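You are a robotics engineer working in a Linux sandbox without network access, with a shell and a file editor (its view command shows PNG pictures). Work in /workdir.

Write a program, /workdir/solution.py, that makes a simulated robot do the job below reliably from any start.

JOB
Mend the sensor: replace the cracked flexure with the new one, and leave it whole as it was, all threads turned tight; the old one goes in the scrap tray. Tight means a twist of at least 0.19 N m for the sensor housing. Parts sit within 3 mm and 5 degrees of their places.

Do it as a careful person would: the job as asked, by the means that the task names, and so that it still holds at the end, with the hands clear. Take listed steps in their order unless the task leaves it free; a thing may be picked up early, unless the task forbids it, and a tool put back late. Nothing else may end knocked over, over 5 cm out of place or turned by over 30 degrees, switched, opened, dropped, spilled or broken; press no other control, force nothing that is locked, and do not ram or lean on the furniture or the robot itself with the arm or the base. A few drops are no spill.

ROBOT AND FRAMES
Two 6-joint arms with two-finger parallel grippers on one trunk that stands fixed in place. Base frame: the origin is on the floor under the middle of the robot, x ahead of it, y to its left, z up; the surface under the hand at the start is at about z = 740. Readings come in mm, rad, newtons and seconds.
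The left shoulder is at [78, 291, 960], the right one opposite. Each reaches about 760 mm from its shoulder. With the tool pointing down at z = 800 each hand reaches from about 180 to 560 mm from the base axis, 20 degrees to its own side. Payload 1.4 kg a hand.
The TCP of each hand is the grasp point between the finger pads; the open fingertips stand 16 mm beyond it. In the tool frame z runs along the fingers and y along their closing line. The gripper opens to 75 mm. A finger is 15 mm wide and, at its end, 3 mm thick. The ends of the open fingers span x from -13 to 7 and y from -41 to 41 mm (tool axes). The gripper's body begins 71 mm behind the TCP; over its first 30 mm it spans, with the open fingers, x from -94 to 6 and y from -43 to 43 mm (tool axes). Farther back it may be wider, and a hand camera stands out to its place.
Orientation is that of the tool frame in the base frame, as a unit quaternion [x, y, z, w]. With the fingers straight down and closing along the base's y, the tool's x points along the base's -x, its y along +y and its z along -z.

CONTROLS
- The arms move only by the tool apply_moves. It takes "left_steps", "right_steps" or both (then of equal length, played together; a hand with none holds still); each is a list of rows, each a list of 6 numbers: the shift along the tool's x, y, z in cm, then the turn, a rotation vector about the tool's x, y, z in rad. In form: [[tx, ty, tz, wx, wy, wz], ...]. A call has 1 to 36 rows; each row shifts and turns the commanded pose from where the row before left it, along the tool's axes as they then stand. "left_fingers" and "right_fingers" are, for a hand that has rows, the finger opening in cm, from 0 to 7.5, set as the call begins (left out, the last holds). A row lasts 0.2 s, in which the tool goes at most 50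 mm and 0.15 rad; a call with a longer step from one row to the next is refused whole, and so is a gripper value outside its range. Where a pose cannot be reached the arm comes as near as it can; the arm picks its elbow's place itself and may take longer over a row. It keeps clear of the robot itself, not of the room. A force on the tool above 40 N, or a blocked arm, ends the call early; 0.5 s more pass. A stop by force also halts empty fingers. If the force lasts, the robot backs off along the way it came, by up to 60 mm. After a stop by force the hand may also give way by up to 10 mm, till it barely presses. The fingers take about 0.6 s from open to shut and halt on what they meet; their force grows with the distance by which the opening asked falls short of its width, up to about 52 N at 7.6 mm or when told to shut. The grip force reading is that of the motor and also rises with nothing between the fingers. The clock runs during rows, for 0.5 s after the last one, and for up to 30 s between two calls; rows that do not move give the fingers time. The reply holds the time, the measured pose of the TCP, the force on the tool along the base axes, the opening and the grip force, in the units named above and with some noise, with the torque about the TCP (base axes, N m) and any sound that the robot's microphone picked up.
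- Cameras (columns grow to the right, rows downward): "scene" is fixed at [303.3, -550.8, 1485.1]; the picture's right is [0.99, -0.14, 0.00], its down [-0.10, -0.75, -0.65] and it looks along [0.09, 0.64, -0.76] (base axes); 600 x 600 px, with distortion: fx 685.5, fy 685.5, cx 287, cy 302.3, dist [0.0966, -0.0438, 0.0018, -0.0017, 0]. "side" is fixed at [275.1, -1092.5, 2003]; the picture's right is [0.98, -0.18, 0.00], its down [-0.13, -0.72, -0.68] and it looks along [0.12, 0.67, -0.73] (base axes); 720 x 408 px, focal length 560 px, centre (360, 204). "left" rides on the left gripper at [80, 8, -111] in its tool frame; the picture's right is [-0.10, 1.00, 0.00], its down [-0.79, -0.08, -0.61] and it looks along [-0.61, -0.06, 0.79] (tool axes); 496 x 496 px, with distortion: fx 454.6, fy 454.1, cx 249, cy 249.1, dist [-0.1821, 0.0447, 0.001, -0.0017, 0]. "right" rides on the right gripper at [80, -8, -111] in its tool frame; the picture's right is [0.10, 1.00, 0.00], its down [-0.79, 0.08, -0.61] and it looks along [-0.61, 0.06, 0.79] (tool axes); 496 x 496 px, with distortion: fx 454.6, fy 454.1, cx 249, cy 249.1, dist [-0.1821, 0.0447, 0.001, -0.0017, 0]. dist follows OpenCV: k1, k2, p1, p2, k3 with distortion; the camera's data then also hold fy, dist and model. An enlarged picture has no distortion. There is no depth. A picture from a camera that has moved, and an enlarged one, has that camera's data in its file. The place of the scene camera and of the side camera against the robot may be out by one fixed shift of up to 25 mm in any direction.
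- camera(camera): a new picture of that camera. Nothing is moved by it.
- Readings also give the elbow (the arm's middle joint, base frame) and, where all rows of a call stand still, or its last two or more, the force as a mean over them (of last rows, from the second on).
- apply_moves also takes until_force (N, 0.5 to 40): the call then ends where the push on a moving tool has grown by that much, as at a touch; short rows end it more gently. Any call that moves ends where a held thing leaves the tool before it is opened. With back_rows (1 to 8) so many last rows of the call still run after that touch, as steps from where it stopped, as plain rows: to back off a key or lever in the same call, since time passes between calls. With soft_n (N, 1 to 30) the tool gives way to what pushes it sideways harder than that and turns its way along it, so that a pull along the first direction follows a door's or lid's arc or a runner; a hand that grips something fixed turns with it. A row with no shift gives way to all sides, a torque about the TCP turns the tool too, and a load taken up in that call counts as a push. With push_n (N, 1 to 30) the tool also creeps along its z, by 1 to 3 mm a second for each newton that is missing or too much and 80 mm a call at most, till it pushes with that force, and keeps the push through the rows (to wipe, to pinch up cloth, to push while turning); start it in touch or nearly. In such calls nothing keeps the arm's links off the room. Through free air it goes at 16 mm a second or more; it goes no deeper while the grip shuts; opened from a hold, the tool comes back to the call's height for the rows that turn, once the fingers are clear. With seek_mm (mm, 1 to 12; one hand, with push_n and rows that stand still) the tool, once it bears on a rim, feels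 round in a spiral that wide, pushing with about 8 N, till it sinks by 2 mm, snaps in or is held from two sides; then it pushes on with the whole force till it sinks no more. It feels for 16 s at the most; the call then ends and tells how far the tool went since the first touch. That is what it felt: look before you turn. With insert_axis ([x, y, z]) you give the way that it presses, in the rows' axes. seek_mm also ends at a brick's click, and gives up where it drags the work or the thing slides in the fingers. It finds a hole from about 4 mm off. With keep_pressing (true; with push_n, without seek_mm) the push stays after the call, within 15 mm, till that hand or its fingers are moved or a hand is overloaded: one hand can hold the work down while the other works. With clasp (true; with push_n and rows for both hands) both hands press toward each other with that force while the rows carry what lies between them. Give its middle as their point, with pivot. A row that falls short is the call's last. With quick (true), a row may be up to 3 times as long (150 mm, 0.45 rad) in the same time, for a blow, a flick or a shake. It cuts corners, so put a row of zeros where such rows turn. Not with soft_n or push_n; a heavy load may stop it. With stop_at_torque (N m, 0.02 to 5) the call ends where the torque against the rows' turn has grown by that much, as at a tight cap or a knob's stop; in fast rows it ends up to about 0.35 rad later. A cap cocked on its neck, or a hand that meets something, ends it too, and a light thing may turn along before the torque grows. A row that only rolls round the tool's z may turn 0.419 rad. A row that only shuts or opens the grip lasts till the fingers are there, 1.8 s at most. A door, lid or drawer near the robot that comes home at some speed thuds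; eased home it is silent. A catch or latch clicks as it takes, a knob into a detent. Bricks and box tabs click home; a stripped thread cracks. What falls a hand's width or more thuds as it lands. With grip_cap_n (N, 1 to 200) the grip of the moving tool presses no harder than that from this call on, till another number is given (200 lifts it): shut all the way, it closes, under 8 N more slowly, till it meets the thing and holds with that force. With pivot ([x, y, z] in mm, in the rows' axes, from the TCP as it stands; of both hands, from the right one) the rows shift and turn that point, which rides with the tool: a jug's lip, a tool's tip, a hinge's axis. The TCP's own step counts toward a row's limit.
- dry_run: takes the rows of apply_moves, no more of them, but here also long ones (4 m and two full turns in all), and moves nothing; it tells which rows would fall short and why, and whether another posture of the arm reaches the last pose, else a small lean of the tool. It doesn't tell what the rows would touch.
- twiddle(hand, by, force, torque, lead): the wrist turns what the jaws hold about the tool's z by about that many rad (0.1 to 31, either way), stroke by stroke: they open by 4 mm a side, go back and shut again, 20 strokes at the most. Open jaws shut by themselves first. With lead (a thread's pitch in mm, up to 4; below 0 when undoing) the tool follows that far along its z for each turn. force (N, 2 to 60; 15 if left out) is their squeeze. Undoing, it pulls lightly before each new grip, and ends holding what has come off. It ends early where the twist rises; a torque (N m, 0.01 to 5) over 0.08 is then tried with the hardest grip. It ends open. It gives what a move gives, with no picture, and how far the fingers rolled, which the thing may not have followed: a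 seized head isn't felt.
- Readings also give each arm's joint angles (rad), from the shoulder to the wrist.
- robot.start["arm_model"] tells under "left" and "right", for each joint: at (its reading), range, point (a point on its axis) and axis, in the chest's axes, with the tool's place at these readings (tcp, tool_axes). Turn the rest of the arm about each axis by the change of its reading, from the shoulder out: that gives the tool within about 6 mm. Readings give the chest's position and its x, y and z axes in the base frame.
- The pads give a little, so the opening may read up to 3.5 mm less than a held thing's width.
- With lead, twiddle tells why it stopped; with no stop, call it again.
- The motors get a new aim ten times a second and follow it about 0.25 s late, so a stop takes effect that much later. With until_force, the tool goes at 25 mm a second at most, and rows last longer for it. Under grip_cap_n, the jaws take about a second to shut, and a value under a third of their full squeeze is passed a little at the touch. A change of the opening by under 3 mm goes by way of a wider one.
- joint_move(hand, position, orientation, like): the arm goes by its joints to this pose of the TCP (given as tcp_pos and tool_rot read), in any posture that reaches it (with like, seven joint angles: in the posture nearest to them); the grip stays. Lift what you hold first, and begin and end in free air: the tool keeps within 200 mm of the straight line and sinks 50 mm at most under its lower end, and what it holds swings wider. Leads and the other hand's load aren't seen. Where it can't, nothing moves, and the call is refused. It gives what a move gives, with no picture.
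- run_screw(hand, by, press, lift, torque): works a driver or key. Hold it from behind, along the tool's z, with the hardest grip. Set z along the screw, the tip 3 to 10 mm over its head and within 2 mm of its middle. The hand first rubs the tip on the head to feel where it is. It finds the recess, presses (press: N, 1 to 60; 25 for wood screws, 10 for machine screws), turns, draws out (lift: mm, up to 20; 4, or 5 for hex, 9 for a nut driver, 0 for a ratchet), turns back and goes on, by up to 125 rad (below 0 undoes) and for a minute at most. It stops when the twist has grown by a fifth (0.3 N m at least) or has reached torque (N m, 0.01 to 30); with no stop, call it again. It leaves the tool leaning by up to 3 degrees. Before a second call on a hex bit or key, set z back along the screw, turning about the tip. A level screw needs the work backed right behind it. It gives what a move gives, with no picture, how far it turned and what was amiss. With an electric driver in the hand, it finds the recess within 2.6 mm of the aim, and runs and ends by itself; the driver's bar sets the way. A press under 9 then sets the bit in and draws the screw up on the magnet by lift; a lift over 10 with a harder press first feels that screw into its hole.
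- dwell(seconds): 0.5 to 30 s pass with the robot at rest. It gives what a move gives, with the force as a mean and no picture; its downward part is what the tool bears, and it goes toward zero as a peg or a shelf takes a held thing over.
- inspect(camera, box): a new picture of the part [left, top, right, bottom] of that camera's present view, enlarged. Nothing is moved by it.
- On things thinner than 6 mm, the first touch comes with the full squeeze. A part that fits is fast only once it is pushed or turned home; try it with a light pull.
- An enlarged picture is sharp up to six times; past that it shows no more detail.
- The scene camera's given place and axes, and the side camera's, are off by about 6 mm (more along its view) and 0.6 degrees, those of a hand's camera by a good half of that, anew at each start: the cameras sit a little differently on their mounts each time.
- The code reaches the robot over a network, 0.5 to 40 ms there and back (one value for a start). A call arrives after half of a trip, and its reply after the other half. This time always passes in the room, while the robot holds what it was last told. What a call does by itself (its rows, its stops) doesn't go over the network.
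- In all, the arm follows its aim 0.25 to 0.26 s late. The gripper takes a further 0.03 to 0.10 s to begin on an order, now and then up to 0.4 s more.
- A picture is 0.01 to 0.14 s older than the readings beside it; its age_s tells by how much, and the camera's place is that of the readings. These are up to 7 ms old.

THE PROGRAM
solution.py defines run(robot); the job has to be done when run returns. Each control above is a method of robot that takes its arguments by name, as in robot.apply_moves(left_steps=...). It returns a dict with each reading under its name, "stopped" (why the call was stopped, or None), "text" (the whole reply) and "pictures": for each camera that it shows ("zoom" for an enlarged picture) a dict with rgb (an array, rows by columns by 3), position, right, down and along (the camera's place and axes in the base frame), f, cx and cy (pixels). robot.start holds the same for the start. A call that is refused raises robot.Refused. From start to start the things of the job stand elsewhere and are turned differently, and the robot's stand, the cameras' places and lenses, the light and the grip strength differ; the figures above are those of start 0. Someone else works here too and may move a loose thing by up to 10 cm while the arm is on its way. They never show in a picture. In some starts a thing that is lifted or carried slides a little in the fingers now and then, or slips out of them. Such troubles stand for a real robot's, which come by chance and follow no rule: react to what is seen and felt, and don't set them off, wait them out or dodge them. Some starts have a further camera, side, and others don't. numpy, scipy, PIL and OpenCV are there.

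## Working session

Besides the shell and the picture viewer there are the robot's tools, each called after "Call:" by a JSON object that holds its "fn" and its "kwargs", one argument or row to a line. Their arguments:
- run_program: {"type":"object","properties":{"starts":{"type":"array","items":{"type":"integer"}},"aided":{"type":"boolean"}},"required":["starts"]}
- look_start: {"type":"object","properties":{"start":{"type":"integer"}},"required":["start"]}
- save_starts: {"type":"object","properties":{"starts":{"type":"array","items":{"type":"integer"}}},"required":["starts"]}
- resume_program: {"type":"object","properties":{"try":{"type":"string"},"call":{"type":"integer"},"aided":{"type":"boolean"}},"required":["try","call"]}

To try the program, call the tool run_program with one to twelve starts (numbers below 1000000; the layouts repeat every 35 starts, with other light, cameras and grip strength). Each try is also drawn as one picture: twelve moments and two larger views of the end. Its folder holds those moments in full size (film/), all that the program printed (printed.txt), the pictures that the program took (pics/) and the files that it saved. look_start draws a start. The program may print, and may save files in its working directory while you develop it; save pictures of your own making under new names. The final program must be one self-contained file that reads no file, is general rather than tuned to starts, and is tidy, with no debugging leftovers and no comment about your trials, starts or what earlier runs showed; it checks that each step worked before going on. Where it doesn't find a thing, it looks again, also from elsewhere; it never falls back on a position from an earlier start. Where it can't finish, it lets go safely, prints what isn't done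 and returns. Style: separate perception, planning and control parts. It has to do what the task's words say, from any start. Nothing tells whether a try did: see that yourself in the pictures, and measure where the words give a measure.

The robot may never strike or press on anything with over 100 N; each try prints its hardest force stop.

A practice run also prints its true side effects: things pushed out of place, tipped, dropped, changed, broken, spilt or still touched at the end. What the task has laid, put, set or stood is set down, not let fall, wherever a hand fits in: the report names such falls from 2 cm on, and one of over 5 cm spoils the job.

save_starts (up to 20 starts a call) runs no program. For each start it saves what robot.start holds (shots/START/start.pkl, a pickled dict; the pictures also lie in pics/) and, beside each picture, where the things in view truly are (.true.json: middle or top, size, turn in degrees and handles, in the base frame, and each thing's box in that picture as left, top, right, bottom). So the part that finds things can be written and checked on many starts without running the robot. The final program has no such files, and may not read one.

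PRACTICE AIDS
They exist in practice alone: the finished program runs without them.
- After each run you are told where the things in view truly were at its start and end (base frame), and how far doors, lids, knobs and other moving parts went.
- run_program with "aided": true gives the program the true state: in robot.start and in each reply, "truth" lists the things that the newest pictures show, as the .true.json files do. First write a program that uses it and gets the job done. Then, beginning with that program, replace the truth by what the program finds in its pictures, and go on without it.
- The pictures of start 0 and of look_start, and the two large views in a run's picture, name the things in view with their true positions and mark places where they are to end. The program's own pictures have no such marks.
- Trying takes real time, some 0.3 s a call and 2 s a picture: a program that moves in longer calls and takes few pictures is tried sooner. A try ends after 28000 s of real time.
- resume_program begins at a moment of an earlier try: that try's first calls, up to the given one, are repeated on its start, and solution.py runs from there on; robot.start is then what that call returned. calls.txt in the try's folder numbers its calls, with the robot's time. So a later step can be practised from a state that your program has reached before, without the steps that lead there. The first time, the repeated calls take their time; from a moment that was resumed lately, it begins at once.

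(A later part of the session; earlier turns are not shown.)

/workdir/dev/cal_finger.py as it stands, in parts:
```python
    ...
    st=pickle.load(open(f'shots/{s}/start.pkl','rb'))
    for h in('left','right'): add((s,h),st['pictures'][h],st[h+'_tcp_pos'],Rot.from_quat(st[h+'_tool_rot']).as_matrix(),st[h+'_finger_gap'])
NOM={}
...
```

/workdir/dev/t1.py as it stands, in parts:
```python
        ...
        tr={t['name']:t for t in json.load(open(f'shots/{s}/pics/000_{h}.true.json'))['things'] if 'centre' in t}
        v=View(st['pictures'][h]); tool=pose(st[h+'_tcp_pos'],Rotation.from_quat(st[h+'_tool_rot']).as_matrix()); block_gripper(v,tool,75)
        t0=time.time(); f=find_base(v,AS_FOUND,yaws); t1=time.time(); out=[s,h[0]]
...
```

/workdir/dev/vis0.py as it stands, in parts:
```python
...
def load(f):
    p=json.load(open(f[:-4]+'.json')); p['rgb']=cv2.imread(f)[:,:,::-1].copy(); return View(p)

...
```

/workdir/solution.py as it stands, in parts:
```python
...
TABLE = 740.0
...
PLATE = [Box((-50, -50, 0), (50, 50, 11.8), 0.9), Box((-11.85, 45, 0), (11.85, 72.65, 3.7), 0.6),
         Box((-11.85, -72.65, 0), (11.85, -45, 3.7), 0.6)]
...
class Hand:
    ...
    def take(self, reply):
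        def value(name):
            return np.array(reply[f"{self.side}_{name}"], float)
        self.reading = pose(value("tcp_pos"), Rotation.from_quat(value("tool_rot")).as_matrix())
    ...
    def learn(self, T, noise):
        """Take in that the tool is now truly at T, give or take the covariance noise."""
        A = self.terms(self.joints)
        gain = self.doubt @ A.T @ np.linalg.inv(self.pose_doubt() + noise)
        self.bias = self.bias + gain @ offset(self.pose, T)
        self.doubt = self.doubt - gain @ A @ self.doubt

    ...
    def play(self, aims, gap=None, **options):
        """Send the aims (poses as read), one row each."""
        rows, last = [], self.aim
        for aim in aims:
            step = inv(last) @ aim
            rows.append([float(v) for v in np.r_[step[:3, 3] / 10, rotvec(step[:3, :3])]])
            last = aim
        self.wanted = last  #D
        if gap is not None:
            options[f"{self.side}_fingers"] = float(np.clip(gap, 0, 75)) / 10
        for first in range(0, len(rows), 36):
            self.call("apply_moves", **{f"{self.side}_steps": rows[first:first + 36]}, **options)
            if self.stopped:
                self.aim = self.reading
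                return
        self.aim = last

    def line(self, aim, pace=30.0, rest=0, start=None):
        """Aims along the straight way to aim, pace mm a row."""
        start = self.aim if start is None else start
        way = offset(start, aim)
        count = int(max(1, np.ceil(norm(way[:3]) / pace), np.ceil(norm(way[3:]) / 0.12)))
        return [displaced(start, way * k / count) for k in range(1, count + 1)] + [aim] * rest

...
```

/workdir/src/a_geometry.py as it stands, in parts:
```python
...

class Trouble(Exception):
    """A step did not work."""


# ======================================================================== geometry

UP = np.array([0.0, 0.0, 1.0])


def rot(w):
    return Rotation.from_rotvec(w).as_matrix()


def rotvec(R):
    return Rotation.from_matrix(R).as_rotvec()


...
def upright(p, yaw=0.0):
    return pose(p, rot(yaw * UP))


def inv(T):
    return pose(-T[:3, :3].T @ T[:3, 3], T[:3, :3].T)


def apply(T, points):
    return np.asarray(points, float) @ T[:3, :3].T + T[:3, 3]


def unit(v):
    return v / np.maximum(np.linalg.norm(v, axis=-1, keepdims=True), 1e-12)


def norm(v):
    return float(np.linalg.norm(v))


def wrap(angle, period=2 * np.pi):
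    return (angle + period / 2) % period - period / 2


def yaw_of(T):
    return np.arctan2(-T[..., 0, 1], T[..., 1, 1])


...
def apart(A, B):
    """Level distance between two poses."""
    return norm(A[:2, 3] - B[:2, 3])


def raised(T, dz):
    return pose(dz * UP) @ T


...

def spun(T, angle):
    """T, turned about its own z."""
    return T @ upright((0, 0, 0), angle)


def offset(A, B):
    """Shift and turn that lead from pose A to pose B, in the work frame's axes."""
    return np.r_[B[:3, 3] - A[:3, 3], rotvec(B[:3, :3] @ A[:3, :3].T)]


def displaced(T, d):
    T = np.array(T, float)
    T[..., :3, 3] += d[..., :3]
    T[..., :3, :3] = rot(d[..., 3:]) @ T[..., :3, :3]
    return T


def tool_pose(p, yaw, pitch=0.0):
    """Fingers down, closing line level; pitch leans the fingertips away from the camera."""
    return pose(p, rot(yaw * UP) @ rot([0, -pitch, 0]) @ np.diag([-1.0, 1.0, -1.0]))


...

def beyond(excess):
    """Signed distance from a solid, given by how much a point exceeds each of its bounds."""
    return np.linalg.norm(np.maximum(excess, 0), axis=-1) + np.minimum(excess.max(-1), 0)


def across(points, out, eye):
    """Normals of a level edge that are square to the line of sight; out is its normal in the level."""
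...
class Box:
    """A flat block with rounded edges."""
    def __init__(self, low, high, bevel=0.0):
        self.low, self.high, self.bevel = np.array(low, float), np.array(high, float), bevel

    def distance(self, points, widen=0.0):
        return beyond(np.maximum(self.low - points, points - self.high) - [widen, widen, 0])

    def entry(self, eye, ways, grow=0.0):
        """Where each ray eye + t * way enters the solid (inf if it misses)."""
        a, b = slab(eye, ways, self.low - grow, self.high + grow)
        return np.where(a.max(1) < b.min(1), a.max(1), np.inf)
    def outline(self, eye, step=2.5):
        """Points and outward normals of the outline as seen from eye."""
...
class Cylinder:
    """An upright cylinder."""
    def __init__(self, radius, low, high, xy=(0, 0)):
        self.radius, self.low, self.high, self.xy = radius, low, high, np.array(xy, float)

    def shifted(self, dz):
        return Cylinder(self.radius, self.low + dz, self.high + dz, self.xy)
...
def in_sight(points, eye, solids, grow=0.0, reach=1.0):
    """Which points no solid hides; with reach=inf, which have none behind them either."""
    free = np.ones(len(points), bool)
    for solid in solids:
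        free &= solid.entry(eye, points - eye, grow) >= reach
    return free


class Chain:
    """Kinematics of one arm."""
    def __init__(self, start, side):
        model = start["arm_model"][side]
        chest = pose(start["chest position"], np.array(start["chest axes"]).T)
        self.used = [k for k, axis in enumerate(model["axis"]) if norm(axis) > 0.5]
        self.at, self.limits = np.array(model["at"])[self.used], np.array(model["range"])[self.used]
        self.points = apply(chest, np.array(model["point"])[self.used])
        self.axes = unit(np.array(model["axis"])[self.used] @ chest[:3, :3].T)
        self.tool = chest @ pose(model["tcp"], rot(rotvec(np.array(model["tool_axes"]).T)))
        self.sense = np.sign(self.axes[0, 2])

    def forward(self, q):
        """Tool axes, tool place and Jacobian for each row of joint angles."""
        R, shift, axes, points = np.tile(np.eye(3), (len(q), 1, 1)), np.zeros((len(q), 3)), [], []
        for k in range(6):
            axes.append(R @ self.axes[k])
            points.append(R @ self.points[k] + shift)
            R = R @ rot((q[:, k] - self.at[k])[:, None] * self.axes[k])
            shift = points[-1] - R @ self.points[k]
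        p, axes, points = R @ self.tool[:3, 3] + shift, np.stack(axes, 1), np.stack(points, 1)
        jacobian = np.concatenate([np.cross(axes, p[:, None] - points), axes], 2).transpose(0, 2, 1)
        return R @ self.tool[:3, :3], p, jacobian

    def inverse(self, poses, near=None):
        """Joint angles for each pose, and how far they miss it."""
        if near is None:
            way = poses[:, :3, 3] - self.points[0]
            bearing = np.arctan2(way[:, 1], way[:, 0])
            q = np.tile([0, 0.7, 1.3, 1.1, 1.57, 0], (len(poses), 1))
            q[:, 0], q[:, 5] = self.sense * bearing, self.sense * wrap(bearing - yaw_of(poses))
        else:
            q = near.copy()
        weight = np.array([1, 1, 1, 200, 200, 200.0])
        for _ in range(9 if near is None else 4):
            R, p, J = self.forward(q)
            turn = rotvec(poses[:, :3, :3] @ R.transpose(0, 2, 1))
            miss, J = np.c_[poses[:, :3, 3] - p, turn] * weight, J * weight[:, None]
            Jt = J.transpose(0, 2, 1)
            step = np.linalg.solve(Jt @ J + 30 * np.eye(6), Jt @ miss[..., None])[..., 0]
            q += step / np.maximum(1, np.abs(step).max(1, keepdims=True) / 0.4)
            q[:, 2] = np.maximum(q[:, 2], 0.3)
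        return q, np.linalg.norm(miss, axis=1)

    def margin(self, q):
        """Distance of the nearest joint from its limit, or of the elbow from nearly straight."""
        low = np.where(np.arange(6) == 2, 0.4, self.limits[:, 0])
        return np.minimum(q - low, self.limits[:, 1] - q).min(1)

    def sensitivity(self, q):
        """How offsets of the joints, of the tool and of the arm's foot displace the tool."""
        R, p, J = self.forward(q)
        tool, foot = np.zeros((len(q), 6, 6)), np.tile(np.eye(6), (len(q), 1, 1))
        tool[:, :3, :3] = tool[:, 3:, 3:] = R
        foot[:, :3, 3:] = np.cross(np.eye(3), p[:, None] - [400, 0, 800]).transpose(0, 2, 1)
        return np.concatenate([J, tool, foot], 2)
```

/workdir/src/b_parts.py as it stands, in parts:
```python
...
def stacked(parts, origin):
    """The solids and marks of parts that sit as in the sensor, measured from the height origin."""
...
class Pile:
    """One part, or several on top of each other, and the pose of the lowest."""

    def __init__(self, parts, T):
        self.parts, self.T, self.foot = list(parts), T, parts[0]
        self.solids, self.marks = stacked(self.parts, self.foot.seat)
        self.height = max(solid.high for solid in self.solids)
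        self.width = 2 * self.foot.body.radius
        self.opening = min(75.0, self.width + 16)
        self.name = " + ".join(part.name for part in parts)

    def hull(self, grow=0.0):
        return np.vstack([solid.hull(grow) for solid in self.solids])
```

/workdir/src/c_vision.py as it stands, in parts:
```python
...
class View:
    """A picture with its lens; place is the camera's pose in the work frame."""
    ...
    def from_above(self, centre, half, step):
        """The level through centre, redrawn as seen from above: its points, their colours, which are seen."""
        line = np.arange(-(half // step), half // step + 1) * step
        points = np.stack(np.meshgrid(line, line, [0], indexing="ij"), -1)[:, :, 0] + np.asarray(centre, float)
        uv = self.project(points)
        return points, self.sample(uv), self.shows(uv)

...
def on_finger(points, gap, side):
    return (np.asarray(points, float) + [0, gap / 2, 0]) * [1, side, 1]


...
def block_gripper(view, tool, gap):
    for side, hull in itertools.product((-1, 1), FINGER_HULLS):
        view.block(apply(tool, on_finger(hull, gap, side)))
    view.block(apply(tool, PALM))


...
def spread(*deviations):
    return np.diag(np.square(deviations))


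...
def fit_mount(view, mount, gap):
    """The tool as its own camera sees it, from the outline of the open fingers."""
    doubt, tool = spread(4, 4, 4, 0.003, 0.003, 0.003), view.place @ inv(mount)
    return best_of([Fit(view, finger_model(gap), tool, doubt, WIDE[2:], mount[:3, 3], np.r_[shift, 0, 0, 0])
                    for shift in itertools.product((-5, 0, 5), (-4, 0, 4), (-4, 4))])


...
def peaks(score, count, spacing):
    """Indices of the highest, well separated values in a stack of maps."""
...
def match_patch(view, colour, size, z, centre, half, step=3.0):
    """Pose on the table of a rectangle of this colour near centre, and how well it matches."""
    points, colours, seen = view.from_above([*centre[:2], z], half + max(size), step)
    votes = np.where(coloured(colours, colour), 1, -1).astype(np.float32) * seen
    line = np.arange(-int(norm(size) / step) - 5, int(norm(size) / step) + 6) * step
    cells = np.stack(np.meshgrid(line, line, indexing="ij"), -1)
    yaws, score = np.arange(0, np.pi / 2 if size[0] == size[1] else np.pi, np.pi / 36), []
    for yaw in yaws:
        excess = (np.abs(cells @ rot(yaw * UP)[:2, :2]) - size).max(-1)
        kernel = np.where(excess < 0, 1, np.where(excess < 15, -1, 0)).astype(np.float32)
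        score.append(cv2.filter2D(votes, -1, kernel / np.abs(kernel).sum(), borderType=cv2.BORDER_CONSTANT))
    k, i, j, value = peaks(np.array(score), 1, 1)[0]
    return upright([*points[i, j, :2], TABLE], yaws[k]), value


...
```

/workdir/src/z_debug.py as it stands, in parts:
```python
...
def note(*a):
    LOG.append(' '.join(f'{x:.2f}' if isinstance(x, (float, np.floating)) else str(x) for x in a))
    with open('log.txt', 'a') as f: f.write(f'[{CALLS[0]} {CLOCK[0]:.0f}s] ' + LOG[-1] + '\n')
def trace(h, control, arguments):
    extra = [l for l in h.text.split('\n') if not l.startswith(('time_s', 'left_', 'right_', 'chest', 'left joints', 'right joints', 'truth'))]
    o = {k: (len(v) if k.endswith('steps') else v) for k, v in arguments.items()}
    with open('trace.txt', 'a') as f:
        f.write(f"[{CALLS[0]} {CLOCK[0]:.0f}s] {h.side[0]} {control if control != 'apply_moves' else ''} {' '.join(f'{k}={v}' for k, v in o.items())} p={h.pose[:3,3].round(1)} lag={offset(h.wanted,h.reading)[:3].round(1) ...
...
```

```bash
cd /workdir && cut -c1-330 runs/013_start0/log.txt | head -12; python - <<'E'
import pickle,numpy as np
for s in range(20):
    st=pickle.load(open(f'shots/{s}/start.pkl','rb')); print(s,st['chest position'],st['arm_model']['left']['point'][1], list(st['pictures']), st['pictures']['left']['right'])
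E
cut -c1-200 runs/014_start0/log.txt | head -50
```

```text
[176 255s] 0 0 0.35 757 ['stopped', 'right hand would fall short', 'truth', 'pictures'] right hand would fall short: row 2, 3, 4, 5, 6, 7, 8, 9, 10, 11, 12, 13, 14, 15, 16, 17, 18 (row 2: the arm would meet the robot's body; short by 35.0 mm and 0.0 rad; no clear posture reaches the last pose from here)
[177 255s] 0 0 0.35 810  right hand would fall short: row 13, 14, 15, 16, 17, 18 (row 13: the arm would meet the robot's body; short by 6.0 mm and 0.0 rad; no clear posture reaches the last pose from here)
[178 255s] 0 0 0.35 880  right hand would fall short: row 16, 17, 18 (row 16: the arm would meet the robot's body; short by 10.0 mm and 0.0 rad; no clear posture reaches the last pose from here)
[179 255s] -150 0 0.35 757  right hand would fall short: row 2, 3, 4, 5, 6, 7, 8, 9, 10, 11, 12, 13, 14, 15, 16, 17, 18 (row 2: the arm would meet the robot's body; short by 37.0 mm and 0.0 rad; no clear posture reaches the last pose from here)
[180 255s] -150 0 0.35 810  right hand would fall short: row 13, 14, 15, 16, 17, 18 (row 13: the arm would meet the robot's body; short by 7.0 mm and 0.0 rad; no clear posture reaches the last pose from here)
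[181 255s] -150 0 0.35 880  right hand would fall short: row 16, 17, 18 (row 16: the arm would meet the robot's body; short by 11.0 mm and 0.0 rad; no clear posture reaches the last pose from here)
[182 255s] -250 0 0.35 757  right hand would fall short: row 2, 3, 4, 5, 6, 7, 8, 9, 10, 11, 12, 13, 14, 15, 16, 17, 18 (row 2: the arm would meet the robot's body; short by 38.0 mm and 0.0 rad; no clear posture reaches the last pose from here)
[183 255s] -250 0 0.35 810  right hand would fall short: row 8, 9, 10, 11, 12, 13, 14, 15, 16, 17, 18 (row 8: the arm would meet the robot's body; short by 4.0 mm and 0.0 rad; no clear posture reaches the last pose from here)
[184 255s] -250 0 0.35 880  right hand would fall short: row 7, 8, 9, 10, 11, 12, 13, 14, 15, 16, 17, 18 (row 7: the arm would meet the robot's body; short by 11.0 mm and 0.0 rad; no clear posture reaches the last pose from here)
[185 255s] -330 0 0.35 757  right hand would fall short: row 2, 3, 4, 5, 6, 7, 8, 9, 10, 11, 12, 13, 14, 15, 16, 17, 18 (row 2: the arm would meet the robot's body; short by 37.0 mm and 0.0 rad; no clear posture reaches the last pose from here)
[186 255s] -330 0 0.35 810  right hand would fall short: row 8, 9, 10, 11, 12, 13, 14, 15, 16, 17, 18 (row 8: the arm would meet the robot's body; short by 7.0 mm and 0.0 rad; no clear posture reaches the last pose from here)
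[187 255s] -330 0 0.35 880  right hand would fall short: row 7, 8, 9, 10, 11, 12, 13, 14, 15, 16, 17, 18 (row 7: the arm would meet the robot's body; short by 11.0 mm and 0.0 rad; no clear posture reaches the last pose from here)
0 [-0.1, 0.1, 960.0] [77.6, 290.6, 0.0] ['scene', 'right', 'left', 'side'] [ 0.1007  0.9949 -0.0076]
1 [-0.0, -0.1, 960.1] [75.0, 286.7, 0.0] ['scene', 'right', 'left', 'side'] [ 0.1003  0.9949 -0.0042]
2 [0.1, 0.1, 960.0] [77.7, 290.7, 0.0] ['scene', 'right', 'left', 'side'] [ 0.1013  0.9949 -0.0069]
3 [0.1, -0.1, 960.0] [79.7, 296.7, 0.0] ['scene', 'right', 'left', 'side'] [ 0.1044  0.9945 -0.0075]
4 [-0.1, -0.1, 960.0] [79.7, 303.4, 0.0] ['scene', 'right', 'left', 'side'] [ 0.1034  0.9946 -0.0045]
5 [-0.2, -0.1, 960.0] [78.3, 292.0, 0.0] ['scene', 'right', 'left', 'side'] [ 0.1011  0.9949 -0.0079]
6 [0.1, -0.1, 960.2] [77.6, 290.6, 0.0] ['scene', 'right', 'left', 'side'] [ 0.0999  0.995  -0.0066]
7 [-0.1, 0.1, 960.0] [79.7, 296.4, 0.0] ['scene', 'right', 'left', 'side'] [ 0.104   0.9946 -0.0067]
8 [0.1, -0.0, 960.1] [77.9, 291.1, 0.0] ['scene', 'right', 'left', 'side'] [1.032e-01 9.947e-01 8.000e-04]
9 [0.1, -0.0, 960.2] [78.4, 292.2, 0.0] ['scene', 'right', 'left', 'side'] [ 0.1004  0.9949 -0.0075]
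10 [-0.1, 0.2, 960.0] [77.5, 290.4, 0.0] ['scene', 'right', 'left', 'side'] [ 0.1041  0.9945 -0.008 ]
11 [-0.1, 0.1, 960.1] [78.3, 291.9, 0.0] ['scene', 'right', 'left', 'side'] [ 0.1007  0.9949 -0.0062]
12 [-0.2, -0.1, 960.0] [75.1, 286.9, 0.0] ['scene', 'right', 'left', 'side'] [ 0.1037  0.9945 -0.0073]
13 [-0.2, 0.0, 960.0] [80.0, 300.1, 0.0] ['scene', 'right', 'left', 'side'] [ 0.1002  0.995  -0.0042]
14 [0.0, 0.1, 960.0] [79.8, 297.4, 0.0] ['scene', 'right', 'left', 'side'] [ 0.1005  0.9949 -0.0087]
15 [-0.2, -0.0, 960.0] [77.8, 290.9, 0.0] ['scene', 'right', 'left', 'side'] [ 0.1006  0.9949 -0.0084]
16 [-0.2, 0.1, 959.9] [75.4, 287.2, 0.0] ['scene', 'right', 'left', 'side'] [ 0.101   0.9949 -0.0076]
17 [0.1, 0.0, 960.0] [77.5, 290.3, 0.0] ['scene', 'right', 'left', 'side'] [ 0.1005  0.995  -0.0064]
18 [-0.1, -0.1, 960.1] [75.3, 287.1, 0.0] ['scene', 'right', 'left', 'side'] [ 0.1023  0.9947 -0.0075]
19 [-0.1, -0.0, 960.1] [78.2, 291.7, 0.0] ['scene', 'right', 'left', 'side'] [0.1031 0.9947 0.0046]
[250 363s] cmd -20.16 read -18.22 T [ 0.36 -0.16  0.3 ] F [-3.8 -5.  -0.7] -68.00  False
[252 364s] cmd -22.45 read -19.81 T [ 0.35 -0.17  0.37] F [-4.6 -7.1 -1.6] -69.00  False
[253 365s] cmd -24.74 read -21.82 T [ 0.25 -0.11  0.38] F [-4.9 -5.9 -1.4] -71.00  False
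[255 366s] cmd -27.03 read -24.08 T [0.01 0.02 0.38] F [-2.4 -3.1  0.2] -73.00  False
[256 368s] cmd -29.33 read -25.76 T [ 0.2  -0.05  0.57] F [-3.1 -5.2  1.1] -74.00  False
[258 369s] cmd -31.62 read -27.91 T [ 0.36 -0.12  0.51] F [-3.7 -6.   0.7] -74.00  False
[259 370s] cmd -33.91 read -29.86 T [ 0.49 -0.19  0.65] F [-4.5 -7.1  0.3] -74.00  False
[261 371s] cmd -36.20 read -32.93 T [ 0.27 -0.04  0.44] F [-3.5 -6.2  1.6] -74.00  False
[262 372s] cmd -38.49 read -34.99 T [0.1  0.07 0.48] F [3.5 3.  1.8] -74.00  False
[264 374s] cmd -40.79 read -37.46 T [ 0.24 -0.07  0.47] F [3.3 2.7 2. ] -74.00  False
[265 375s] cmd -43.08 read -39.59 T [ 0.31 -0.22  0.58] F [-3.9 -6.2  1.3] -74.00  False
[267 376s] cmd -45.37 read -41.50 T [ 0.27 -0.15  0.6 ] F [-4.1 -7.7  1.1] -74.00  False
[269 377s] TRUTH ('sensor housing', [375.0, 40.0, 793.0], -74.0, 0)
[271 384s] hard 52.50
[272 385s] cmd 85.19 read 88.05 T [-0.12  0.43  0.49] F [4.2 4.8 2.6] -74.00  False
[274 386s] cmd 82.33 read 87.52 T [-0.04  0.24  0.74] F [4.9 2.6 2.2] -74.00  False
[275 387s] cmd 79.46 read 84.41 T [0.02 0.24 0.74] F [4.  3.  2.6] -74.00  False
[277 388s] cmd 76.60 read 82.24 T [0.02 0.35 0.81] F [3.4 0.3 0.9] -74.00  False
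[278 390s] cmd 73.73 read 80.24 T [0.07 0.07 0.98] F [ 0.4 -2.9  1.2] -74.00  False
[280 391s] cmd 70.87 read 75.94 T [-0.03  0.2   0.72] F [ 1.6  0.  -0.2] -74.00  False
[281 392s] cmd 68.00 read 73.96 T [0.04 0.17 0.87] F [2.  0.4 1.1] -74.00  False
[283 393s] cmd 65.14 read 69.33 T [-0.06 -0.06  0.53] F [ 2.1  3.2 -0.2] -74.00  False
[284 394s] cmd 62.27 read 66.14 T [-0.02 -0.04  0.45] F [5.2 4.5 0. ] -74.00  False
[286 395s] cmd 59.41 read 64.20 T [ 0.07 -0.1   0.65] F [-2.4 -2.  -0.2] -74.00  False
[287 397s] cmd 56.54 read 60.53 T [ 0.07 -0.01  0.45] F [4.4 3.  1.3] -74.00  False
[289 398s] cmd 53.68 read 57.23 T [-0.18  0.02  0.37] F [ 4.8  4.4 -0.3] -74.00  False
[290 399s] cmd 50.81 read 55.01 T [-0.08  0.12  0.52] F [6.1 4.4 0.4] -74.00  False
[292 400s] cmd 47.95 read 53.19 T [-0.03  0.12  0.8 ] F [ 5.3  2.5 -0.8] -74.00  False
[293 402s] cmd 45.08 read 49.58 T [0.   0.23 0.66] F [ 6.5  4.  -0.4] -74.00  False
[295 403s] cmd 42.22 read 47.23 T [0.03 0.2  0.73] F [ 7.4  3.1 -0.4] -74.00  False
[297 404s] TRUTH ('sensor housing', [375.0, 40.0, 793.0], -74.0, 0)
[300 409s] cmd 90.92 read 89.21 T [-0.13  0.06 -0.33] F [-2.  -0.8  0.6] -73.00  False
[302 410s] cmd 93.79 read 92.19 T [ 0.07 -0.04 -0.36] F [-4.6 -3.5  0.2] -70.00  False
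[303 412s] cmd 96.65 read 95.07 T [ 0.11 -0.09 -0.42] F [-3.8 -4.   0.3] -68.00  False
[305 413s] cmd 99.52 read 97.72 T [ 0.    0.28 -0.4 ] F [-3.2 -3.   0.9] -65.00  False
[306 414s] cmd 102.38 read 100.95 T [ 0.11 -0.05 -0.31] F [-3.9 -3.8  1.2] -62.00  False
[308 415s] cmd 105.25 read 104.03 T [ 0.03  0.35 -0.32] F [-4.3 -3.3  0.1] -59.00  False
[309 416s] cmd 108.11 read 106.87 T [ 0.15 -0.03 -0.27] F [-5.1 -3.7  1.2] -56.00  False
[311 418s] cmd 110.97 read 109.87 T [-0.04  0.53 -0.2 ] F [-2.3 -2.6  1.7] -53.00  False
[312 419s] cmd 113.84 read 112.46 T [-0.31  0.99 -0.14] F [3.1 0.7 0.6] -51.00  False
[314 420s] cmd 116.70 read 116.09 T [ 0.05  0.37 -0.11] F [-2.7 -4.1  1.2] -47.00  False
[315 421s] cmd 119.57 read 118.69 T [-0.45  0.9  -0.1 ] F [-1.  -2.3  1.6] -45.00  False
[317 422s] cmd 122.43 read 121.37 T [-0.46  0.91 -0.11] F [6.2 4.6 3.4] -42.00  False
[318 423s] cmd 125.30 read 123.67 T [-0.51  1.09 -0.14] F [-0.1 -2.7  0.8] -40.00  False
[320 425s] cmd 128.16 read 127.03 T [-0.62  0.97 -0.09] F [ 0.7 -0.6  1.3] -36.00  False
[321 426s] cmd 131.03 read 130.10 T [-0.51  0.9  -0.06] F [4.6 2.1 3.1] -33.00  False
[323 427s] cmd 133.89 read 132.68 T [-0.63  1.05 -0.11] F [-0.4 -2.8  2.6] -31.00  False
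```

```bash
cd /workdir && python - <<'E'
import re
s=open('src/a_geometry.py').read()
s=s.replace('''def beyond(excess):
    """Signed distance from a solid, given by how much a point exceeds each of its bounds."""
    return np.linalg.norm(np.maximum(excess, 0), axis=-1) + np.minimum(excess.max(-1), 0)


''','')
s=s.replace('''        self.low, self.high, self.bevel = np.array(low, float), np.array(high, float), bevel

    def distance(self, points, widen=0.0):
        return beyond(np.maximum(self.low - points, points - self.high) - [widen, widen, 0])
''','''        self.low, self.high, self.bevel = np.array(low, float), np.array(high, float), bevel
        self.top = self.high[2]

    def beside(self, points):
        """Level distance of points from the solid, below zero within its outline."""
        x, y = (np.maximum(self.low[k] - points[..., k], points[..., k] - self.high[k]) for k in (0, 1))
        return np.hypot(np.maximum(x, 0), np.maximum(y, 0)) + np.minimum(np.maximum(x, y), 0)
''')
s=s.replace('''        self.radius, self.low, self.high, self.xy = radius, low, high, np.array(xy, float)
''','''        self.radius, self.low, self.high, self.xy = radius, low, high, np.array(xy, float)
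        self.top = high
''')
s=s.replace('''    def distance(self, points, widen=0.0):
        out, z = np.linalg.norm(points[..., :2] - self.xy, axis=-1), points[..., 2]
        return beyond(np.stack([out - self.radius - widen, np.maximum(self.low - z, z - self.high)], -1))
''','''    def beside(self, points):
        return np.hypot(points[..., 0] - self.xy[0], points[..., 1] - self.xy[1]) - self.radius
''')
s=s.replace('''def spun(T, angle):''','''def backed(T, distance):
    """The tool pose T, drawn back along the fingers."""
    return T @ pose(-distance * UP)


def spun(T, angle):''')
s=s.replace('''def tool_pose(''','''def line(A, B, pace, turn=0.12):
    """Poses along the straight way from A to B, at most pace mm and turn rad apart."""
    way = offset(A, B)
    count = int(max(1, np.ceil(norm(way[:3]) / pace), np.ceil(norm(way[3:]) / turn)))
    return [displaced(A, way * k / count) for k in range(1, count + 1)]


def tool_pose(''')
s=s.replace('''class Trouble(Exception):
    """A step did not work."""
''','''class Trouble(Exception):
    """A step did not work."""


class Moved(Trouble):
    """A thing is not where the plan took it to be."""
''')
open('src/a_geometry.py','w').write(s)
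s=open('src/b_parts.py').read()
s=s.replace('''    """One part, or several on top of each other, and the pose of the lowest."""

    def __init__(self, parts, T):
        self.parts, self.T, self.foot = list(parts), T, parts[0]
''','''    """One part, or several on top of each other. T is the pose of the lowest (None if it is lost),
    depth how far the pile must rise to come free of what it sits in.
    """

    def __init__(self, parts, T, depth=0.0):
        self.parts, self.T, self.depth, self.foot = list(parts), T, depth, parts[0]
''')
open('src/b_parts.py','w').write(s)
s=open('src/c_vision.py').read()
s=s.replace("        line = np.arange(-(half // step), half // step + 1) * step\n        points = np.stack(np.meshgrid(line, line, [0]","        ticks = np.arange(-(half // step), half // step + 1) * step\n        points = np.stack(np.meshgrid(ticks, ticks, [0]")
s=s.replace("    line = np.arange(-int(norm(size) / step) - 5, int(norm(size) / step) + 6) * step\n    cells = np.stack(np.meshgrid(line, line,","    ticks = np.arange(-int(norm(size) / step) - 5, int(norm(size) / step) + 6) * step\n    cells = np.stack(np.meshgrid(ticks, ticks,")
open('src/c_vision.py','w').write(s)
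E
cat > src/d_control.py <<'E'


# ========================================================================= control

class Hand:
    """One arm. Its poses are the motors' readings, corrected by what its camera has shown of the base.

    A Kalman filter holds that correction as offsets of the joints, of the tool and of the arm's
    foot, and a rest that only counts near the anchor, the reading at the last sighting.
    """

    SPREAD = np.repeat([0.03, 1.0, 0.004, 15.0, 0.02, 0.04, 1.0, 0.005], [6, 3, 3, 3, 2, 1, 3, 3])
    PLAY = spread(0.25, 0.25, 0.25, 0.0012, 0.0012, 0.0012)
    TOOL, FOOT, REST = slice(6, 12), slice(12, 18), slice(18, 24)

    def __init__(self, robot, side):
        self.robot, self.side, self.chain = robot, side, Chain(robot.start, side)
        self.error, self.doubt = np.zeros(24), np.diag(self.SPREAD ** 2)
        self.read(robot.start)
        self.aim, self.anchor, self.trim = self.reading, self.reading, np.zeros(6)
        self.mount, self.mounts = inv(self.reading) @ View(robot.start["pictures"][side]).place, []
        self.sightings = 0
        self.load = self.held = None

    def read(self, reply):
        def value(name):
            return np.array(reply[f"{self.side}_{name}"], float)
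        self.reading = pose(value("tcp_pos"), Rotation.from_quat(value("tool_rot")).as_matrix())
        self.joints, self.twist = value("joint angles")[self.chain.used], value("torque")[2]
        self.gap = float(value("finger_gap"))
        self.reply = reply  #D

    # ---- where the tool truly is

    def nearness(self, readings):
        shift = np.linalg.norm(readings[:, :3, 3] - self.anchor[:3, 3], axis=1)
        turn = np.linalg.norm(rotvec(readings[:, :3, :3] @ self.anchor[:3, :3].T), axis=1)
        return np.exp(-(shift / 150) ** 2 - (turn / 0.7) ** 2)

    def terms(self, joints, readings):
        """How each entry of the filter displaces the tool."""
        return np.concatenate([self.chain.sensitivity(joints), self.nearness(readings)[:, None, None] * np.eye(6)], 2)

    @property
    def pose(self):
        return displaced(self.reading, self.terms(self.joints[None], self.reading[None])[0] @ self.error)

    def as_read(self, poses):
        """The readings at which the tool is truly at these poses, and the joints' margin there."""
        readings, (joints, miss) = poses, self.chain.inverse(poses)
        for _ in range(2):
            readings = displaced(poses, -self.terms(joints, readings) @ self.error)
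            joints, miss = self.chain.inverse(readings, joints)
        return readings, self.chain.margin(joints) - miss / 20

    def carried_over(self):
        """The filter's state and doubt with the anchor moved here, and how that state displaces the tool."""
        keep, fresh = np.ones(24), np.zeros(24)
        keep[self.REST] = self.nearness(self.reading[None])[0]
        fresh[self.REST] = (1 - keep[self.REST] ** 2) * self.SPREAD[self.REST] ** 2
        terms = np.c_[self.chain.sensitivity(self.joints[None])[0], np.eye(6)]
        return self.error * keep, self.doubt * np.outer(keep, keep) + np.diag(fresh), terms

    def pose_doubt(self):
        _, doubt, terms = self.carried_over()
        return terms @ doubt @ terms.T + self.PLAY

    def learn(self, T, noise):
        """Take in that the tool is now truly at T, give or take the covariance noise."""
        miss, (error, doubt, terms) = offset(self.pose, T), self.carried_over()
        surprise = miss @ np.linalg.solve(self.pose_doubt() + noise, miss)
        note('  learn', self.side, miss * DEG, 'surprise', surprise, 'noise', np.sqrt(np.diag(noise)) * DEG)  #D
        doubt[self.REST, self.REST] += np.diag(self.SPREAD[self.REST] ** 2) * np.clip(surprise / 15 - 1, 0, 10)
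        gain = doubt @ terms.T @ np.linalg.inv(terms @ doubt @ terms.T + self.PLAY + noise)
        self.error, self.doubt, self.anchor = error + gain @ miss, doubt - gain @ terms @ doubt, self.reading
        self.sightings += 1

    def remount(self, mount):
        """Take in a measure of where the camera sits on the tool; the camera's own pose stays as it is."""
        self.mounts.append(mount)
        mean = displaced(self.mount, np.median([offset(self.mount, m) for m in self.mounts], 0))
        if self.sightings:
            self.error[self.TOOL] += offset(np.eye(4), self.mount @ inv(mean))
        self.mount = mean

    def look(self, picture=None):
        view = View(picture or self.robot.camera(camera=self.side)["pictures"][self.side])
        view.place = self.pose @ self.mount
        if self.gap > 73 and len(self.mounts) < 7:
            fingers = fit_mount(view, self.mount, self.gap)
            note('  mount', self.side, fingers.share, (inv(fingers.T) @ view.place)[:3, 3])  #D
            if fingers.share > 0.75:
                self.remount(inv(fingers.T) @ view.place)
                view.place = self.pose @ self.mount
        block_gripper(view, self.pose, self.gap)
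        return view

    # ---- moving

    def rows(self, start, aims):
        steps = [inv(last) @ aim for last, aim in zip([start, *aims], aims)]
        return {f"{self.side}_steps": [np.r_[step[:3, 3] / 10, rotvec(step[:3, :3])].tolist() for step in steps]}

    def play(self, aims, gap=None, **options):
        """Go through aims (poses as read). Tells whether the force or the twist asked for ended the way."""
        aims = [step for last, aim in zip([self.aim, *aims], aims) for step in line(last, aim, 45, 0.145)]
        if gap is not None:
            options[f"{self.side}_fingers"] = float(np.clip(gap, 0, 75)) / 10
        for first in range(0, len(aims), 36):
            start, part = self.aim, aims[first:first + 36]
            reply = self.robot.apply_moves(**self.rows(start, part), **options)
            self.read(reply)
            self.aim, stopped = part[-1], reply.get("stopped")
            trace(self, part, options)  #D
            if stopped and "row's line" in stopped:
                self.aim = min([start, *line(start, self.aim, 0.25)], key=lambda T: norm(offset(T, self.reading)[:3]))
            elif stopped or norm(offset(self.aim, self.reading)[:3]) > 15:
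                self.aim = self.reading
                if "amount asked" not in (stopped or ""):
                    raise Trouble(f"the {self.side} hand was stopped: {stopped or 'it fell short'}")
            if stopped:
                return True
        return False

    def aims(self, poses):
        return list(displaced(self.as_read(np.array(poses))[0], self.trim))

    def follow(self, poses, **options):
        aims = self.aims(poses)
        return self.play([*aims, aims[-1]], **options)

    def go(self, T, pace=15.0, **options):
        aim = self.aims([T])[0]
        return self.play([*line(self.aim, aim, pace), aim], **options)

    def can_follow(self, poses):
        aims = self.aims(poses[::-1][::len(poses) // 36 + 1][::-1])
        try:
            reply = self.robot.dry_run(**self.rows(self.aim, aims))
        except self.robot.Refused:
            return False
        if reply.get(f"{self.side} hand would fall short"): note('  DRY', reply['text'][:300])  #D
        return not reply.get(f"{self.side} hand would fall short")

    def start_afresh(self):
        """Drop the trim, and trust the reading if the command has drifted away from it."""
        lag, self.trim = offset(self.reading, self.aim), np.zeros(6)
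        if norm(lag[:3]) > 6 or norm(lag[3:]) > 0.025:
            self.aim = self.reading

    def make_up(self, T):
        """Add to later aims what the tool now lacks of T, other than in height."""
        miss = offset(self.pose, T) * [1, 1, 0, 1, 1, 1]
        limit = np.repeat([6, 0.04], 3)
        self.trim = np.clip(offset(self.as_read(T[None])[0][0], self.aim) * [1, 1, 0, 1, 1, 1] + miss, -limit, limit)

    def settle(self, T, within=0.7, height=True):
        """Work the tool to T against the joints' friction."""
        for _ in range(3):
            miss = offset(self.pose, T) * [1, 1, height, 1, 1, 1]
            if norm(miss[:2]) < within and abs(miss[2]) < within and norm(miss[3:]) < 0.015:
                break
            self.play([displaced(self.aim, miss)] * 2)
        self.trim = offset(self.as_read(T[None])[0][0], self.aim) * [1, 1, 0, 1, 1, 1]

    def shift(self, dz, pace=10.0, **options):
        """Go straight up or down from where the tool is."""
        here, there = self.as_read(np.array([self.pose, raised(self.pose, dz)]))[0]
        aim = displaced(self.aim, offset(here, there))
        return self.play([*line(self.aim, aim, pace), aim], **options)

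    def open(self, gap):
        self.play([self.aim] * 3, gap)

    def close(self, force):
        self.play([self.aim] * 5, 0, grip_cap_n=force)
E
```

```text
(no output)
```

```bash
cd /workdir && python - <<'E'
s=open('src/d_control.py').read()
a=s.index('    def make_up(self, T):'); b=s.index('    def settle(')
s=s[:a]+'''    def make_up(self):
        """Add to later aims the lag that the joints' friction now causes, other than in height."""
        limit = np.array([6, 6, 0, 0.04, 0.04, 0.04])
        self.trim = np.clip(offset(self.reading, self.aim), -limit, limit)

'''+s[b:]
s=s.replace('''        self.trim = offset(self.as_read(T[None])[0][0], self.aim) * [1, 1, 0, 1, 1, 1]

    def shift''','''        self.make_up()

    def shift''')
s=s.replace('''    def as_read(self, poses):''','''    @property
    def trunk(self):
        """The pose of the robot's own frame in the work frame."""
        shift, yaw = self.error[self.FOOT][:3], self.error[self.FOOT][5]
        return upright(shift + MIDDLE, yaw) @ pose(-MIDDLE)

    def as_read(self, poses):''')
open('src/d_control.py','w').write(s)
s=open('src/a_geometry.py').read()
s=s.replace("p[:, None] - [400, 0, 800]","p[:, None] - MIDDLE").replace('''UP = np.array([0.0, 0.0, 1.0])
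''','''UP = np.array([0.0, 0.0, 1.0])
MIDDLE = np.array([400.0, 0.0, 800.0])  # of the space that the hands work in
''')
s=s.replace("self.sense = np.sign(self.axes[0, 2])","self.sense, self.shoulder = np.sign(self.axes[0, 2]), self.points[0]")
s=s.replace('''            way = poses[:, :3, 3] - self.points[0]
            bearing = np.arctan2(way[:, 1], way[:, 0])
''','''            bearing = self.bearing(poses[:, :3, 3])
''')
s=s.replace('''    def inverse(self, poses''','''    def bearing(self, points):
        way = points - self.shoulder
        return np.arctan2(way[..., 1], way[..., 0])

    def inverse(self, poses''')
open('src/a_geometry.py','w').write(s)
E
cat > src/e_planning.py <<'E'


# ======================================================================== planning

PINCH, WRIST = np.array([-1.0, 0, 11]), np.array([-44.0, 0, -240])
FINGERTIP = [(-4, 0, 16.3), (5.8, 0, 16.3)]
FAR, NEAR = 70.0, 28.0  # how far back from a grasp the hand stops to look
YAWS, PITCHES = np.arange(36) * np.pi / 18, (-0.2, 0.0, 0.2, 0.35, 0.55)
HOPELESS = 100.0
TRUNK = [Box((-300, -450, 0), (162, 450, 840)), *(Cylinder(62, 0, 2000, (60, side * 300)) for side in (-1, 1))]


def hand_shape(gap):
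    """The hand as points in the tool's frame, each with the radius of the matter round it."""
    z = np.array([16.3, 10, 3, -10, -22, -35, -48, -62])
    back, thick = np.interp(-z, [-16.3, 10, 62], [-4, -27, -72]), np.interp(-z, [-16.3, 10, 62], [3.3, 7.5, 33])
    finger = np.vstack([np.c_[0 * z + 6, 0 * z, z], np.c_[0 * z + 6, thick, z], np.c_[back, 0 * z, z],
                        np.c_[back / 2, thick / 2, z]])
    shape = [(*point, 0) for side in (-1, 1) for point in on_finger(finger, gap, side)]
    shape += [(x, y, -82, 15) for x in (-80, -55, -30, -5) for y in (-55, -28, 0, 28, 55)]
    shape += [(80, 0, -111, 35), (30, 0, -125, 30), (-44, 0, -150, 45), (-44, 0, -220, 45)]
    return np.array(shape)


def load_shape(hand):
    if hand.load is None:
        return np.zeros((0, 4))
    points = apply(hand.held, np.vstack([hand.load.hull(), np.zeros(3)]))
    return np.c_[points, np.zeros(len(points))]


def spread_over(poses, shape):
    return shape[:, :3] @ poses[:, :3, :3].transpose(0, 2, 1) + poses[:, None, :3, 3]


def headroom(poses, shape, things, margins):
    """How far a shape at each pose could sink before it comes, by each margin, too near a thing or meets the table."""
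    points = spread_over(poses, shape)
    low = points[..., 2] - shape[:, 3]
    room = np.tile(low.min(1) - TABLE, (len(margins), 1))
    for T, solids in things:
        local = apply(inv(T), points)
        for solid in solids:
            beside, over = solid.beside(local) - shape[:, 3], low - T[2, 3] - solid.top
            room = np.minimum(room, [np.where(beside < margin, over, np.inf).min(1) for margin in margins])
    return room


def grasp_of(part, yaw, pitch):
    """The tool's pose in the frame of a part that it holds."""
    T = tool_pose((0, 0, 0), yaw, pitch)
    return pose([*-apply(T, PINCH)[:2], part.tip - apply(T, FINGERTIP)[:, 2].min()]) @ T


class Site:
    """A place for a pile: its pose T there, and how deep it slides in. price makes a site less welcome."""

    def __init__(self, kind, T, depth=0.0, price=0.0):
        self.kind, self.T, self.depth, self.price = kind, T, depth, price


class Bench:
    """What is known of the table and the things on it."""

    STEP, HALF = 5.0, 420.0

    def __init__(self, base):
        self.base, self.tower, self.piles = base, list(AS_FOUND), [Pile([NEW], None)]
        self.tray = self.spares = self.socket = None
        ticks = np.arange(-self.HALF, self.HALF + 1, self.STEP)
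        self.cells = np.stack(np.meshgrid(ticks, ticks, [0], indexing="ij"), -1)[:, :, 0] + base[:3, 3]
        self.bare = np.zeros(self.cells.shape[:2], bool)

    def pile_of(self, part):
        return next((pile for pile in self.piles if part in pile.parts), None)

    def seat(self, part):
        """Where a part goes on the base; the housing only gets to the start of its thread."""
        height = part.seat + THREAD_LENGTH * (part is HOUSING)
        mouth = HOUSING.seat + HOUSING.height if part is STYLUS else PIN_TOP
        return Site("base", raised(self.base, height), mouth - height)

    def things(self, but=None):
        """Poses and solids of all that is known to stand on the table."""
        things = [(self.base, [*PLATE, COLLAR, *CORE, *stacked(self.tower, 0)[0]])]
        for T, solids in ((self.tray, TRAY), (self.spares, [SPARES]), (self.socket, [SOCKET])):
            if T is not None:
                things.append((T, solids))
        for pile in self.piles:
            if pile is not but and pile.T is not None:
                hull, middle = apply(pile.T, pile.hull()), apply(pile.T, pile.height / 2 * UP) * [1, 1, 0]
                radius = np.linalg.norm((hull - middle)[:, :2], axis=1).max()
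                things.append((pose(middle), [Cylinder(radius, 0, hull[:, 2].max())]))
        return things

    def beside_things(self):
        return np.min([solid.beside(apply(inv(T), self.cells)) for T, solids in self.things() for solid in solids], 0)

    def room_in(self, cells):
        return cv2.distanceTransform(cells.astype(np.uint8), cv2.DIST_L2, 5) * self.STEP

    def strangeness(self, points):
        """How much of each row of points hangs low over cells that show neither bare table nor a known thing."""
        room = self.room_in(self.bare | (self.beside_things() < 14))
        ij = np.clip(np.round((points - self.cells[0, 0])[..., :2] / self.STEP), 0, len(room) - 1).astype(int)
        return ((room[ij[..., 0], ij[..., 1]] < 8) * np.exp((TABLE - points[..., 2]) / 25)).sum(1)

    def free_spots(self, count=5):
        """Roomy spots on the table near the base."""
        room = np.minimum(self.room_in(self.bare), self.beside_things() - 8)
        away = np.linalg.norm(self.cells - self.base[:3, 3], axis=2)
        price = away / 100 + np.maximum(62 - room, 0) / 8 + np.maximum(255 - self.cells[..., 0], 0) / 25
        price += np.maximum(self.cells[..., 0] - self.base[0, 3], 0) / 100 + HOPELESS * (room < 34)
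        return [Site("table", pose(self.cells[i, j]), price=-value)
                for _, i, j, value in peaks(-price[None], count, 9) if -value < HOPELESS]


class Planner:
    """Chooses hands, grasps, viewpoints and ways."""

    def __init__(self, hands, bench=None):
        self.hands, self.bench, self.failed = hands, bench, []

    def home(self, hand):
        return tool_pose([250, 0.9 * hand.chain.shoulder[1], 980], 0.0)

    def things(self, hand, but=None):
        idle = [(self.home(other) * [0, 0, 0, 1] + np.diag([1, 1, 1, 0]), [Cylinder(70, 0, 2000, (25, 0))])
                for other in self.hands if other is not hand]
        return [(hand.trunk, TRUNK), *idle, *(self.bench.things(but) if self.bench else [])]

    def strain(self, hand, poses, shape, but=None, clear=1.2):
        """What speaks against each pose: joints near their limits, things near the hand, failures nearby."""
        readings, margin = hand.as_read(poses)
        strain = np.where(margin < 0.06, HOPELESS, 12 * np.maximum(0.35 - margin, 0) ** 1.5)
        kept = strain < HOPELESS
        if kept.any():
            tight = headroom(poses[kept], shape, self.things(hand, but), (3, 8, 15)) < clear
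            against = headroom(readings[kept], shape[shape[:, 3] > 0], [(np.eye(4), TRUNK)], (0,))[0] < 0
            strain[kept] += [HOPELESS, 2, 0.7] @ tight + HOPELESS * against
        for side, T in self.failed:
            if side == hand.side:
                turn = np.linalg.norm(rotvec(poses[:, :3, :3] @ T[:3, :3].T), axis=1)
                strain += 5 * np.exp(-(np.linalg.norm(poses[:, :3, 3] - T[:3, 3], axis=1) / 90) ** 2 - (turn / 0.3) ** 2)
        return strain

    def cost(self, hand, tools, pile, depth):
        """The cost of working on a pile with the tool at each of these poses, coming and going included."""
        shape = hand_shape(pile.opening)
        cost = self.strain(hand, tools, shape, pile)
        for stations in (backed(tools, FAR), raised(tools, depth + 25)):
            kept = cost < HOPELESS
            if kept.any():
                cost[kept] = np.maximum(cost[kept], self.strain(hand, stations[kept], shape, pile))
        return cost + 0.5 * self.bench.strangeness(spread_over(tools, shape))

    def choose_grasp(self, pile, sites, hands, busy):
        """The hand and the grasp that serve best both to take the pile and to bring it to one of the sites."""
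        grasps = np.array([grasp_of(pile.foot, yaw, pitch) for pitch in PITCHES for yaw in YAWS])
        liking, best = 3 * np.abs(np.array(PITCHES) - 0.25)[:, None], (HOPELESS, None, None)
        for hand in hands:
            take = self.cost(hand, pile.T @ grasps, pile, pile.depth).reshape(len(PITCHES), -1) + liking
            for site in sites if take.min() < best[0] else ():
                bring = self.cost(hand, site.T @ grasps, pile, site.depth).reshape(take.shape) + site.price
                if site.kind == "base" and pile.foot.pinned:
                    bring = np.minimum(bring, np.roll(bring, len(YAWS) // 2, 1))
                else:
                    bring = bring.min(1, keepdims=True)
                total = (take + bring).ravel() + 2.0 * (hand is not busy)
                best = min(best, (total.min(), hand, grasps[total.argmin()]), key=lambda choice: choice[0])
        note('grasp', pile.name, best[0], best[1] and best[1].side)  #D
        return best[1:]

    def choose_site(self, hand, sites):
        """The site, and the pile's pose in it, for what the hand holds."""
        pile, best = hand.load, (HOPELESS, None, None)
        for site in sites:
            turns = (0, np.pi) if site.kind == "base" and pile.foot.pinned else YAWS
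            goals = np.array([spun(site.T, turn) for turn in turns])
            tools = goals @ inv(hand.held)
            cost = self.cost(hand, tools, pile, site.depth) + site.price
            cost += 0.3 * np.abs(wrap(yaw_of(tools) - yaw_of(hand.pose)))
            best = min(best, (cost.min(), site, goals[cost.argmin()]), key=lambda choice: choice[0])
        note('site', pile.name, best[0], best[1] and (best[1].kind, best[2][:3, 3]))  #D
        return best[1:]

    def choose_arc(self, hands, busy):
        """The hand, the pitch and the widest range of yaws for turning the housing."""
        seat, pile, best = self.bench.seat(HOUSING), Pile([HOUSING], None), (0.0, None, 0.0, 0.0, 0.0)
        for hand, pitch in itertools.product(hands, PITCHES[1:4]):
            yaws = hand.chain.bearing(seat.T[:3, 3]) + np.arange(-24, 25) * 0.1
            tools = pose(seat.T[:3, 3]) @ np.array([grasp_of(HOUSING, yaw, pitch) for yaw in yaws])
            cost = self.cost(hand, tools, pile, seat.depth)
            for good, run in itertools.groupby(range(len(yaws)), lambda k: cost[k] < min(cost.min() + 1.3, HOPELESS)):
                run = list(run)
                worth = (min(len(run), 36) - 3 * cost[run].mean() - 8 * abs(pitch - 0.2) - 6 * (hand is not busy))
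                if good and len(run) > 12 and worth + HOPELESS > best[0]:
                    spare = max(0, len(run) - 36) * 0.05
                    best = (worth + HOPELESS, hand, pitch, yaws[run[0]] + spare, yaws[run[-1]] - spare)
        if best[1] is None:
            raise Trouble("no hand has room to turn the housing")
        note('arc', best[0], best[1].side, *best[2:])  #D
        return best[1:]

    def viewpoint(self, hand, target, distance, swing=0.0, pitch=0.15):
        """A tool pose that has the target ahead of the fingers, turned by about swing from the arm's bearing."""
        ahead = apply(hand.mount, distance * unit(np.array([0, -0.22, 1])))
        options = np.array(list(itertools.product(np.arange(-6, 7) * 0.3, (-0.5, -0.3, -0.1, 0.05, 0.2, 0.35, 0.5))))
        bearing = hand.chain.bearing(target)
        poses = np.array([tool_pose(target, bearing + yaw, lean) for yaw, lean in options]) @ pose(-ahead)
        cost = self.strain(hand, poses, hand_shape(75), clear=35)
        cost += np.abs(options[:, 0] - swing) + 3 * np.abs(options[:, 1] - pitch)
        cost += [20 * ~in_sight(target[None], eye, TRUNK, 10)[0] for eye in (poses @ hand.mount)[:, :3, 3]]
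        return poses[cost.argmin()], cost.min()

    def routes(self, hand, goal):
        """Ways to the goal, the most direct first. A load stays as low as the things under it allow."""
        start, loaded = hand.pose, hand.load is not None
        pace, beside, over = (16, 18, 14) if loaded else (30, 28, 25)
        shape = np.vstack([hand_shape(hand.gap), load_shape(hand)])
        middle = (start[:3, 3] + goal[:3, 3]) / 2
        middle[0], middle[2] = np.clip(middle[0], 300, 400), max(middle[2], 860)
        via, routes = tool_pose(middle, hand.chain.bearing(middle), 0.25), []
        for stops, pivot in itertools.product(([start, goal], [start, via, goal]), (np.zeros(3), WRIST)):
            poses = np.array([T for A, B in zip(stops, stops[1:]) for T in sweep(hand, A, B, pivot, pace)])
            if loaded and len(stops) == 2:
                poses[1:-1, 2, 3] = min(start[2, 3], goal[2, 3])
            z = poses[:, 2, 3] + np.maximum(over - headroom(poses, shape, self.things(hand), (beside,))[0], 0)
            steps = np.abs(np.arange(len(z)) - np.arange(len(z))[:, None])
            poses[:, 2, 3] = (z - 1.5 * pace * np.maximum(steps - 1, 0)).max(1)
            way = [*line(start, poses[0], pace), *poses, *line(poses[-1], goal, pace)]
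            margin = hand.as_read(np.array(way[1:]))[1].min() if z.max() < 1100 else -np.inf
            routes.append((min(margin, 0.05) - len(way) * 1e-5, way))
        return [way for margin, way in sorted(routes, key=lambda route: -route[0]) if margin > -0.1]


def sweep(hand, A, B, pivot, pace):
    """Poses from A to B: the tool's point pivot goes straight, and the wrist turns the way round that it can."""
    bearings = [hand.chain.bearing(T[:3, 3]) for T in (A, B)]
    yaws = [bearing + wrap(yaw_of(T) - bearing) for T, bearing in zip((A, B), bearings)]
    A, B = (pose(apply(T, pivot), rot(-yaw * UP) @ T[:3, :3]) for T, yaw in zip((A, B), yaws))
    way, turn = offset(A, B), yaws[1] - yaws[0]
    count = int(max(1, norm(way[:3]) / pace, np.hypot(turn, norm(way[3:])) / 0.12)) + 1
    return [displaced(displaced(A, way * s), np.r_[0, 0, 0, 0, 0, yaws[0] + turn * s]) @ pose(-pivot)
            for s in np.linspace(0, 1, count + 1)]
E
```

```text
(no output)
```

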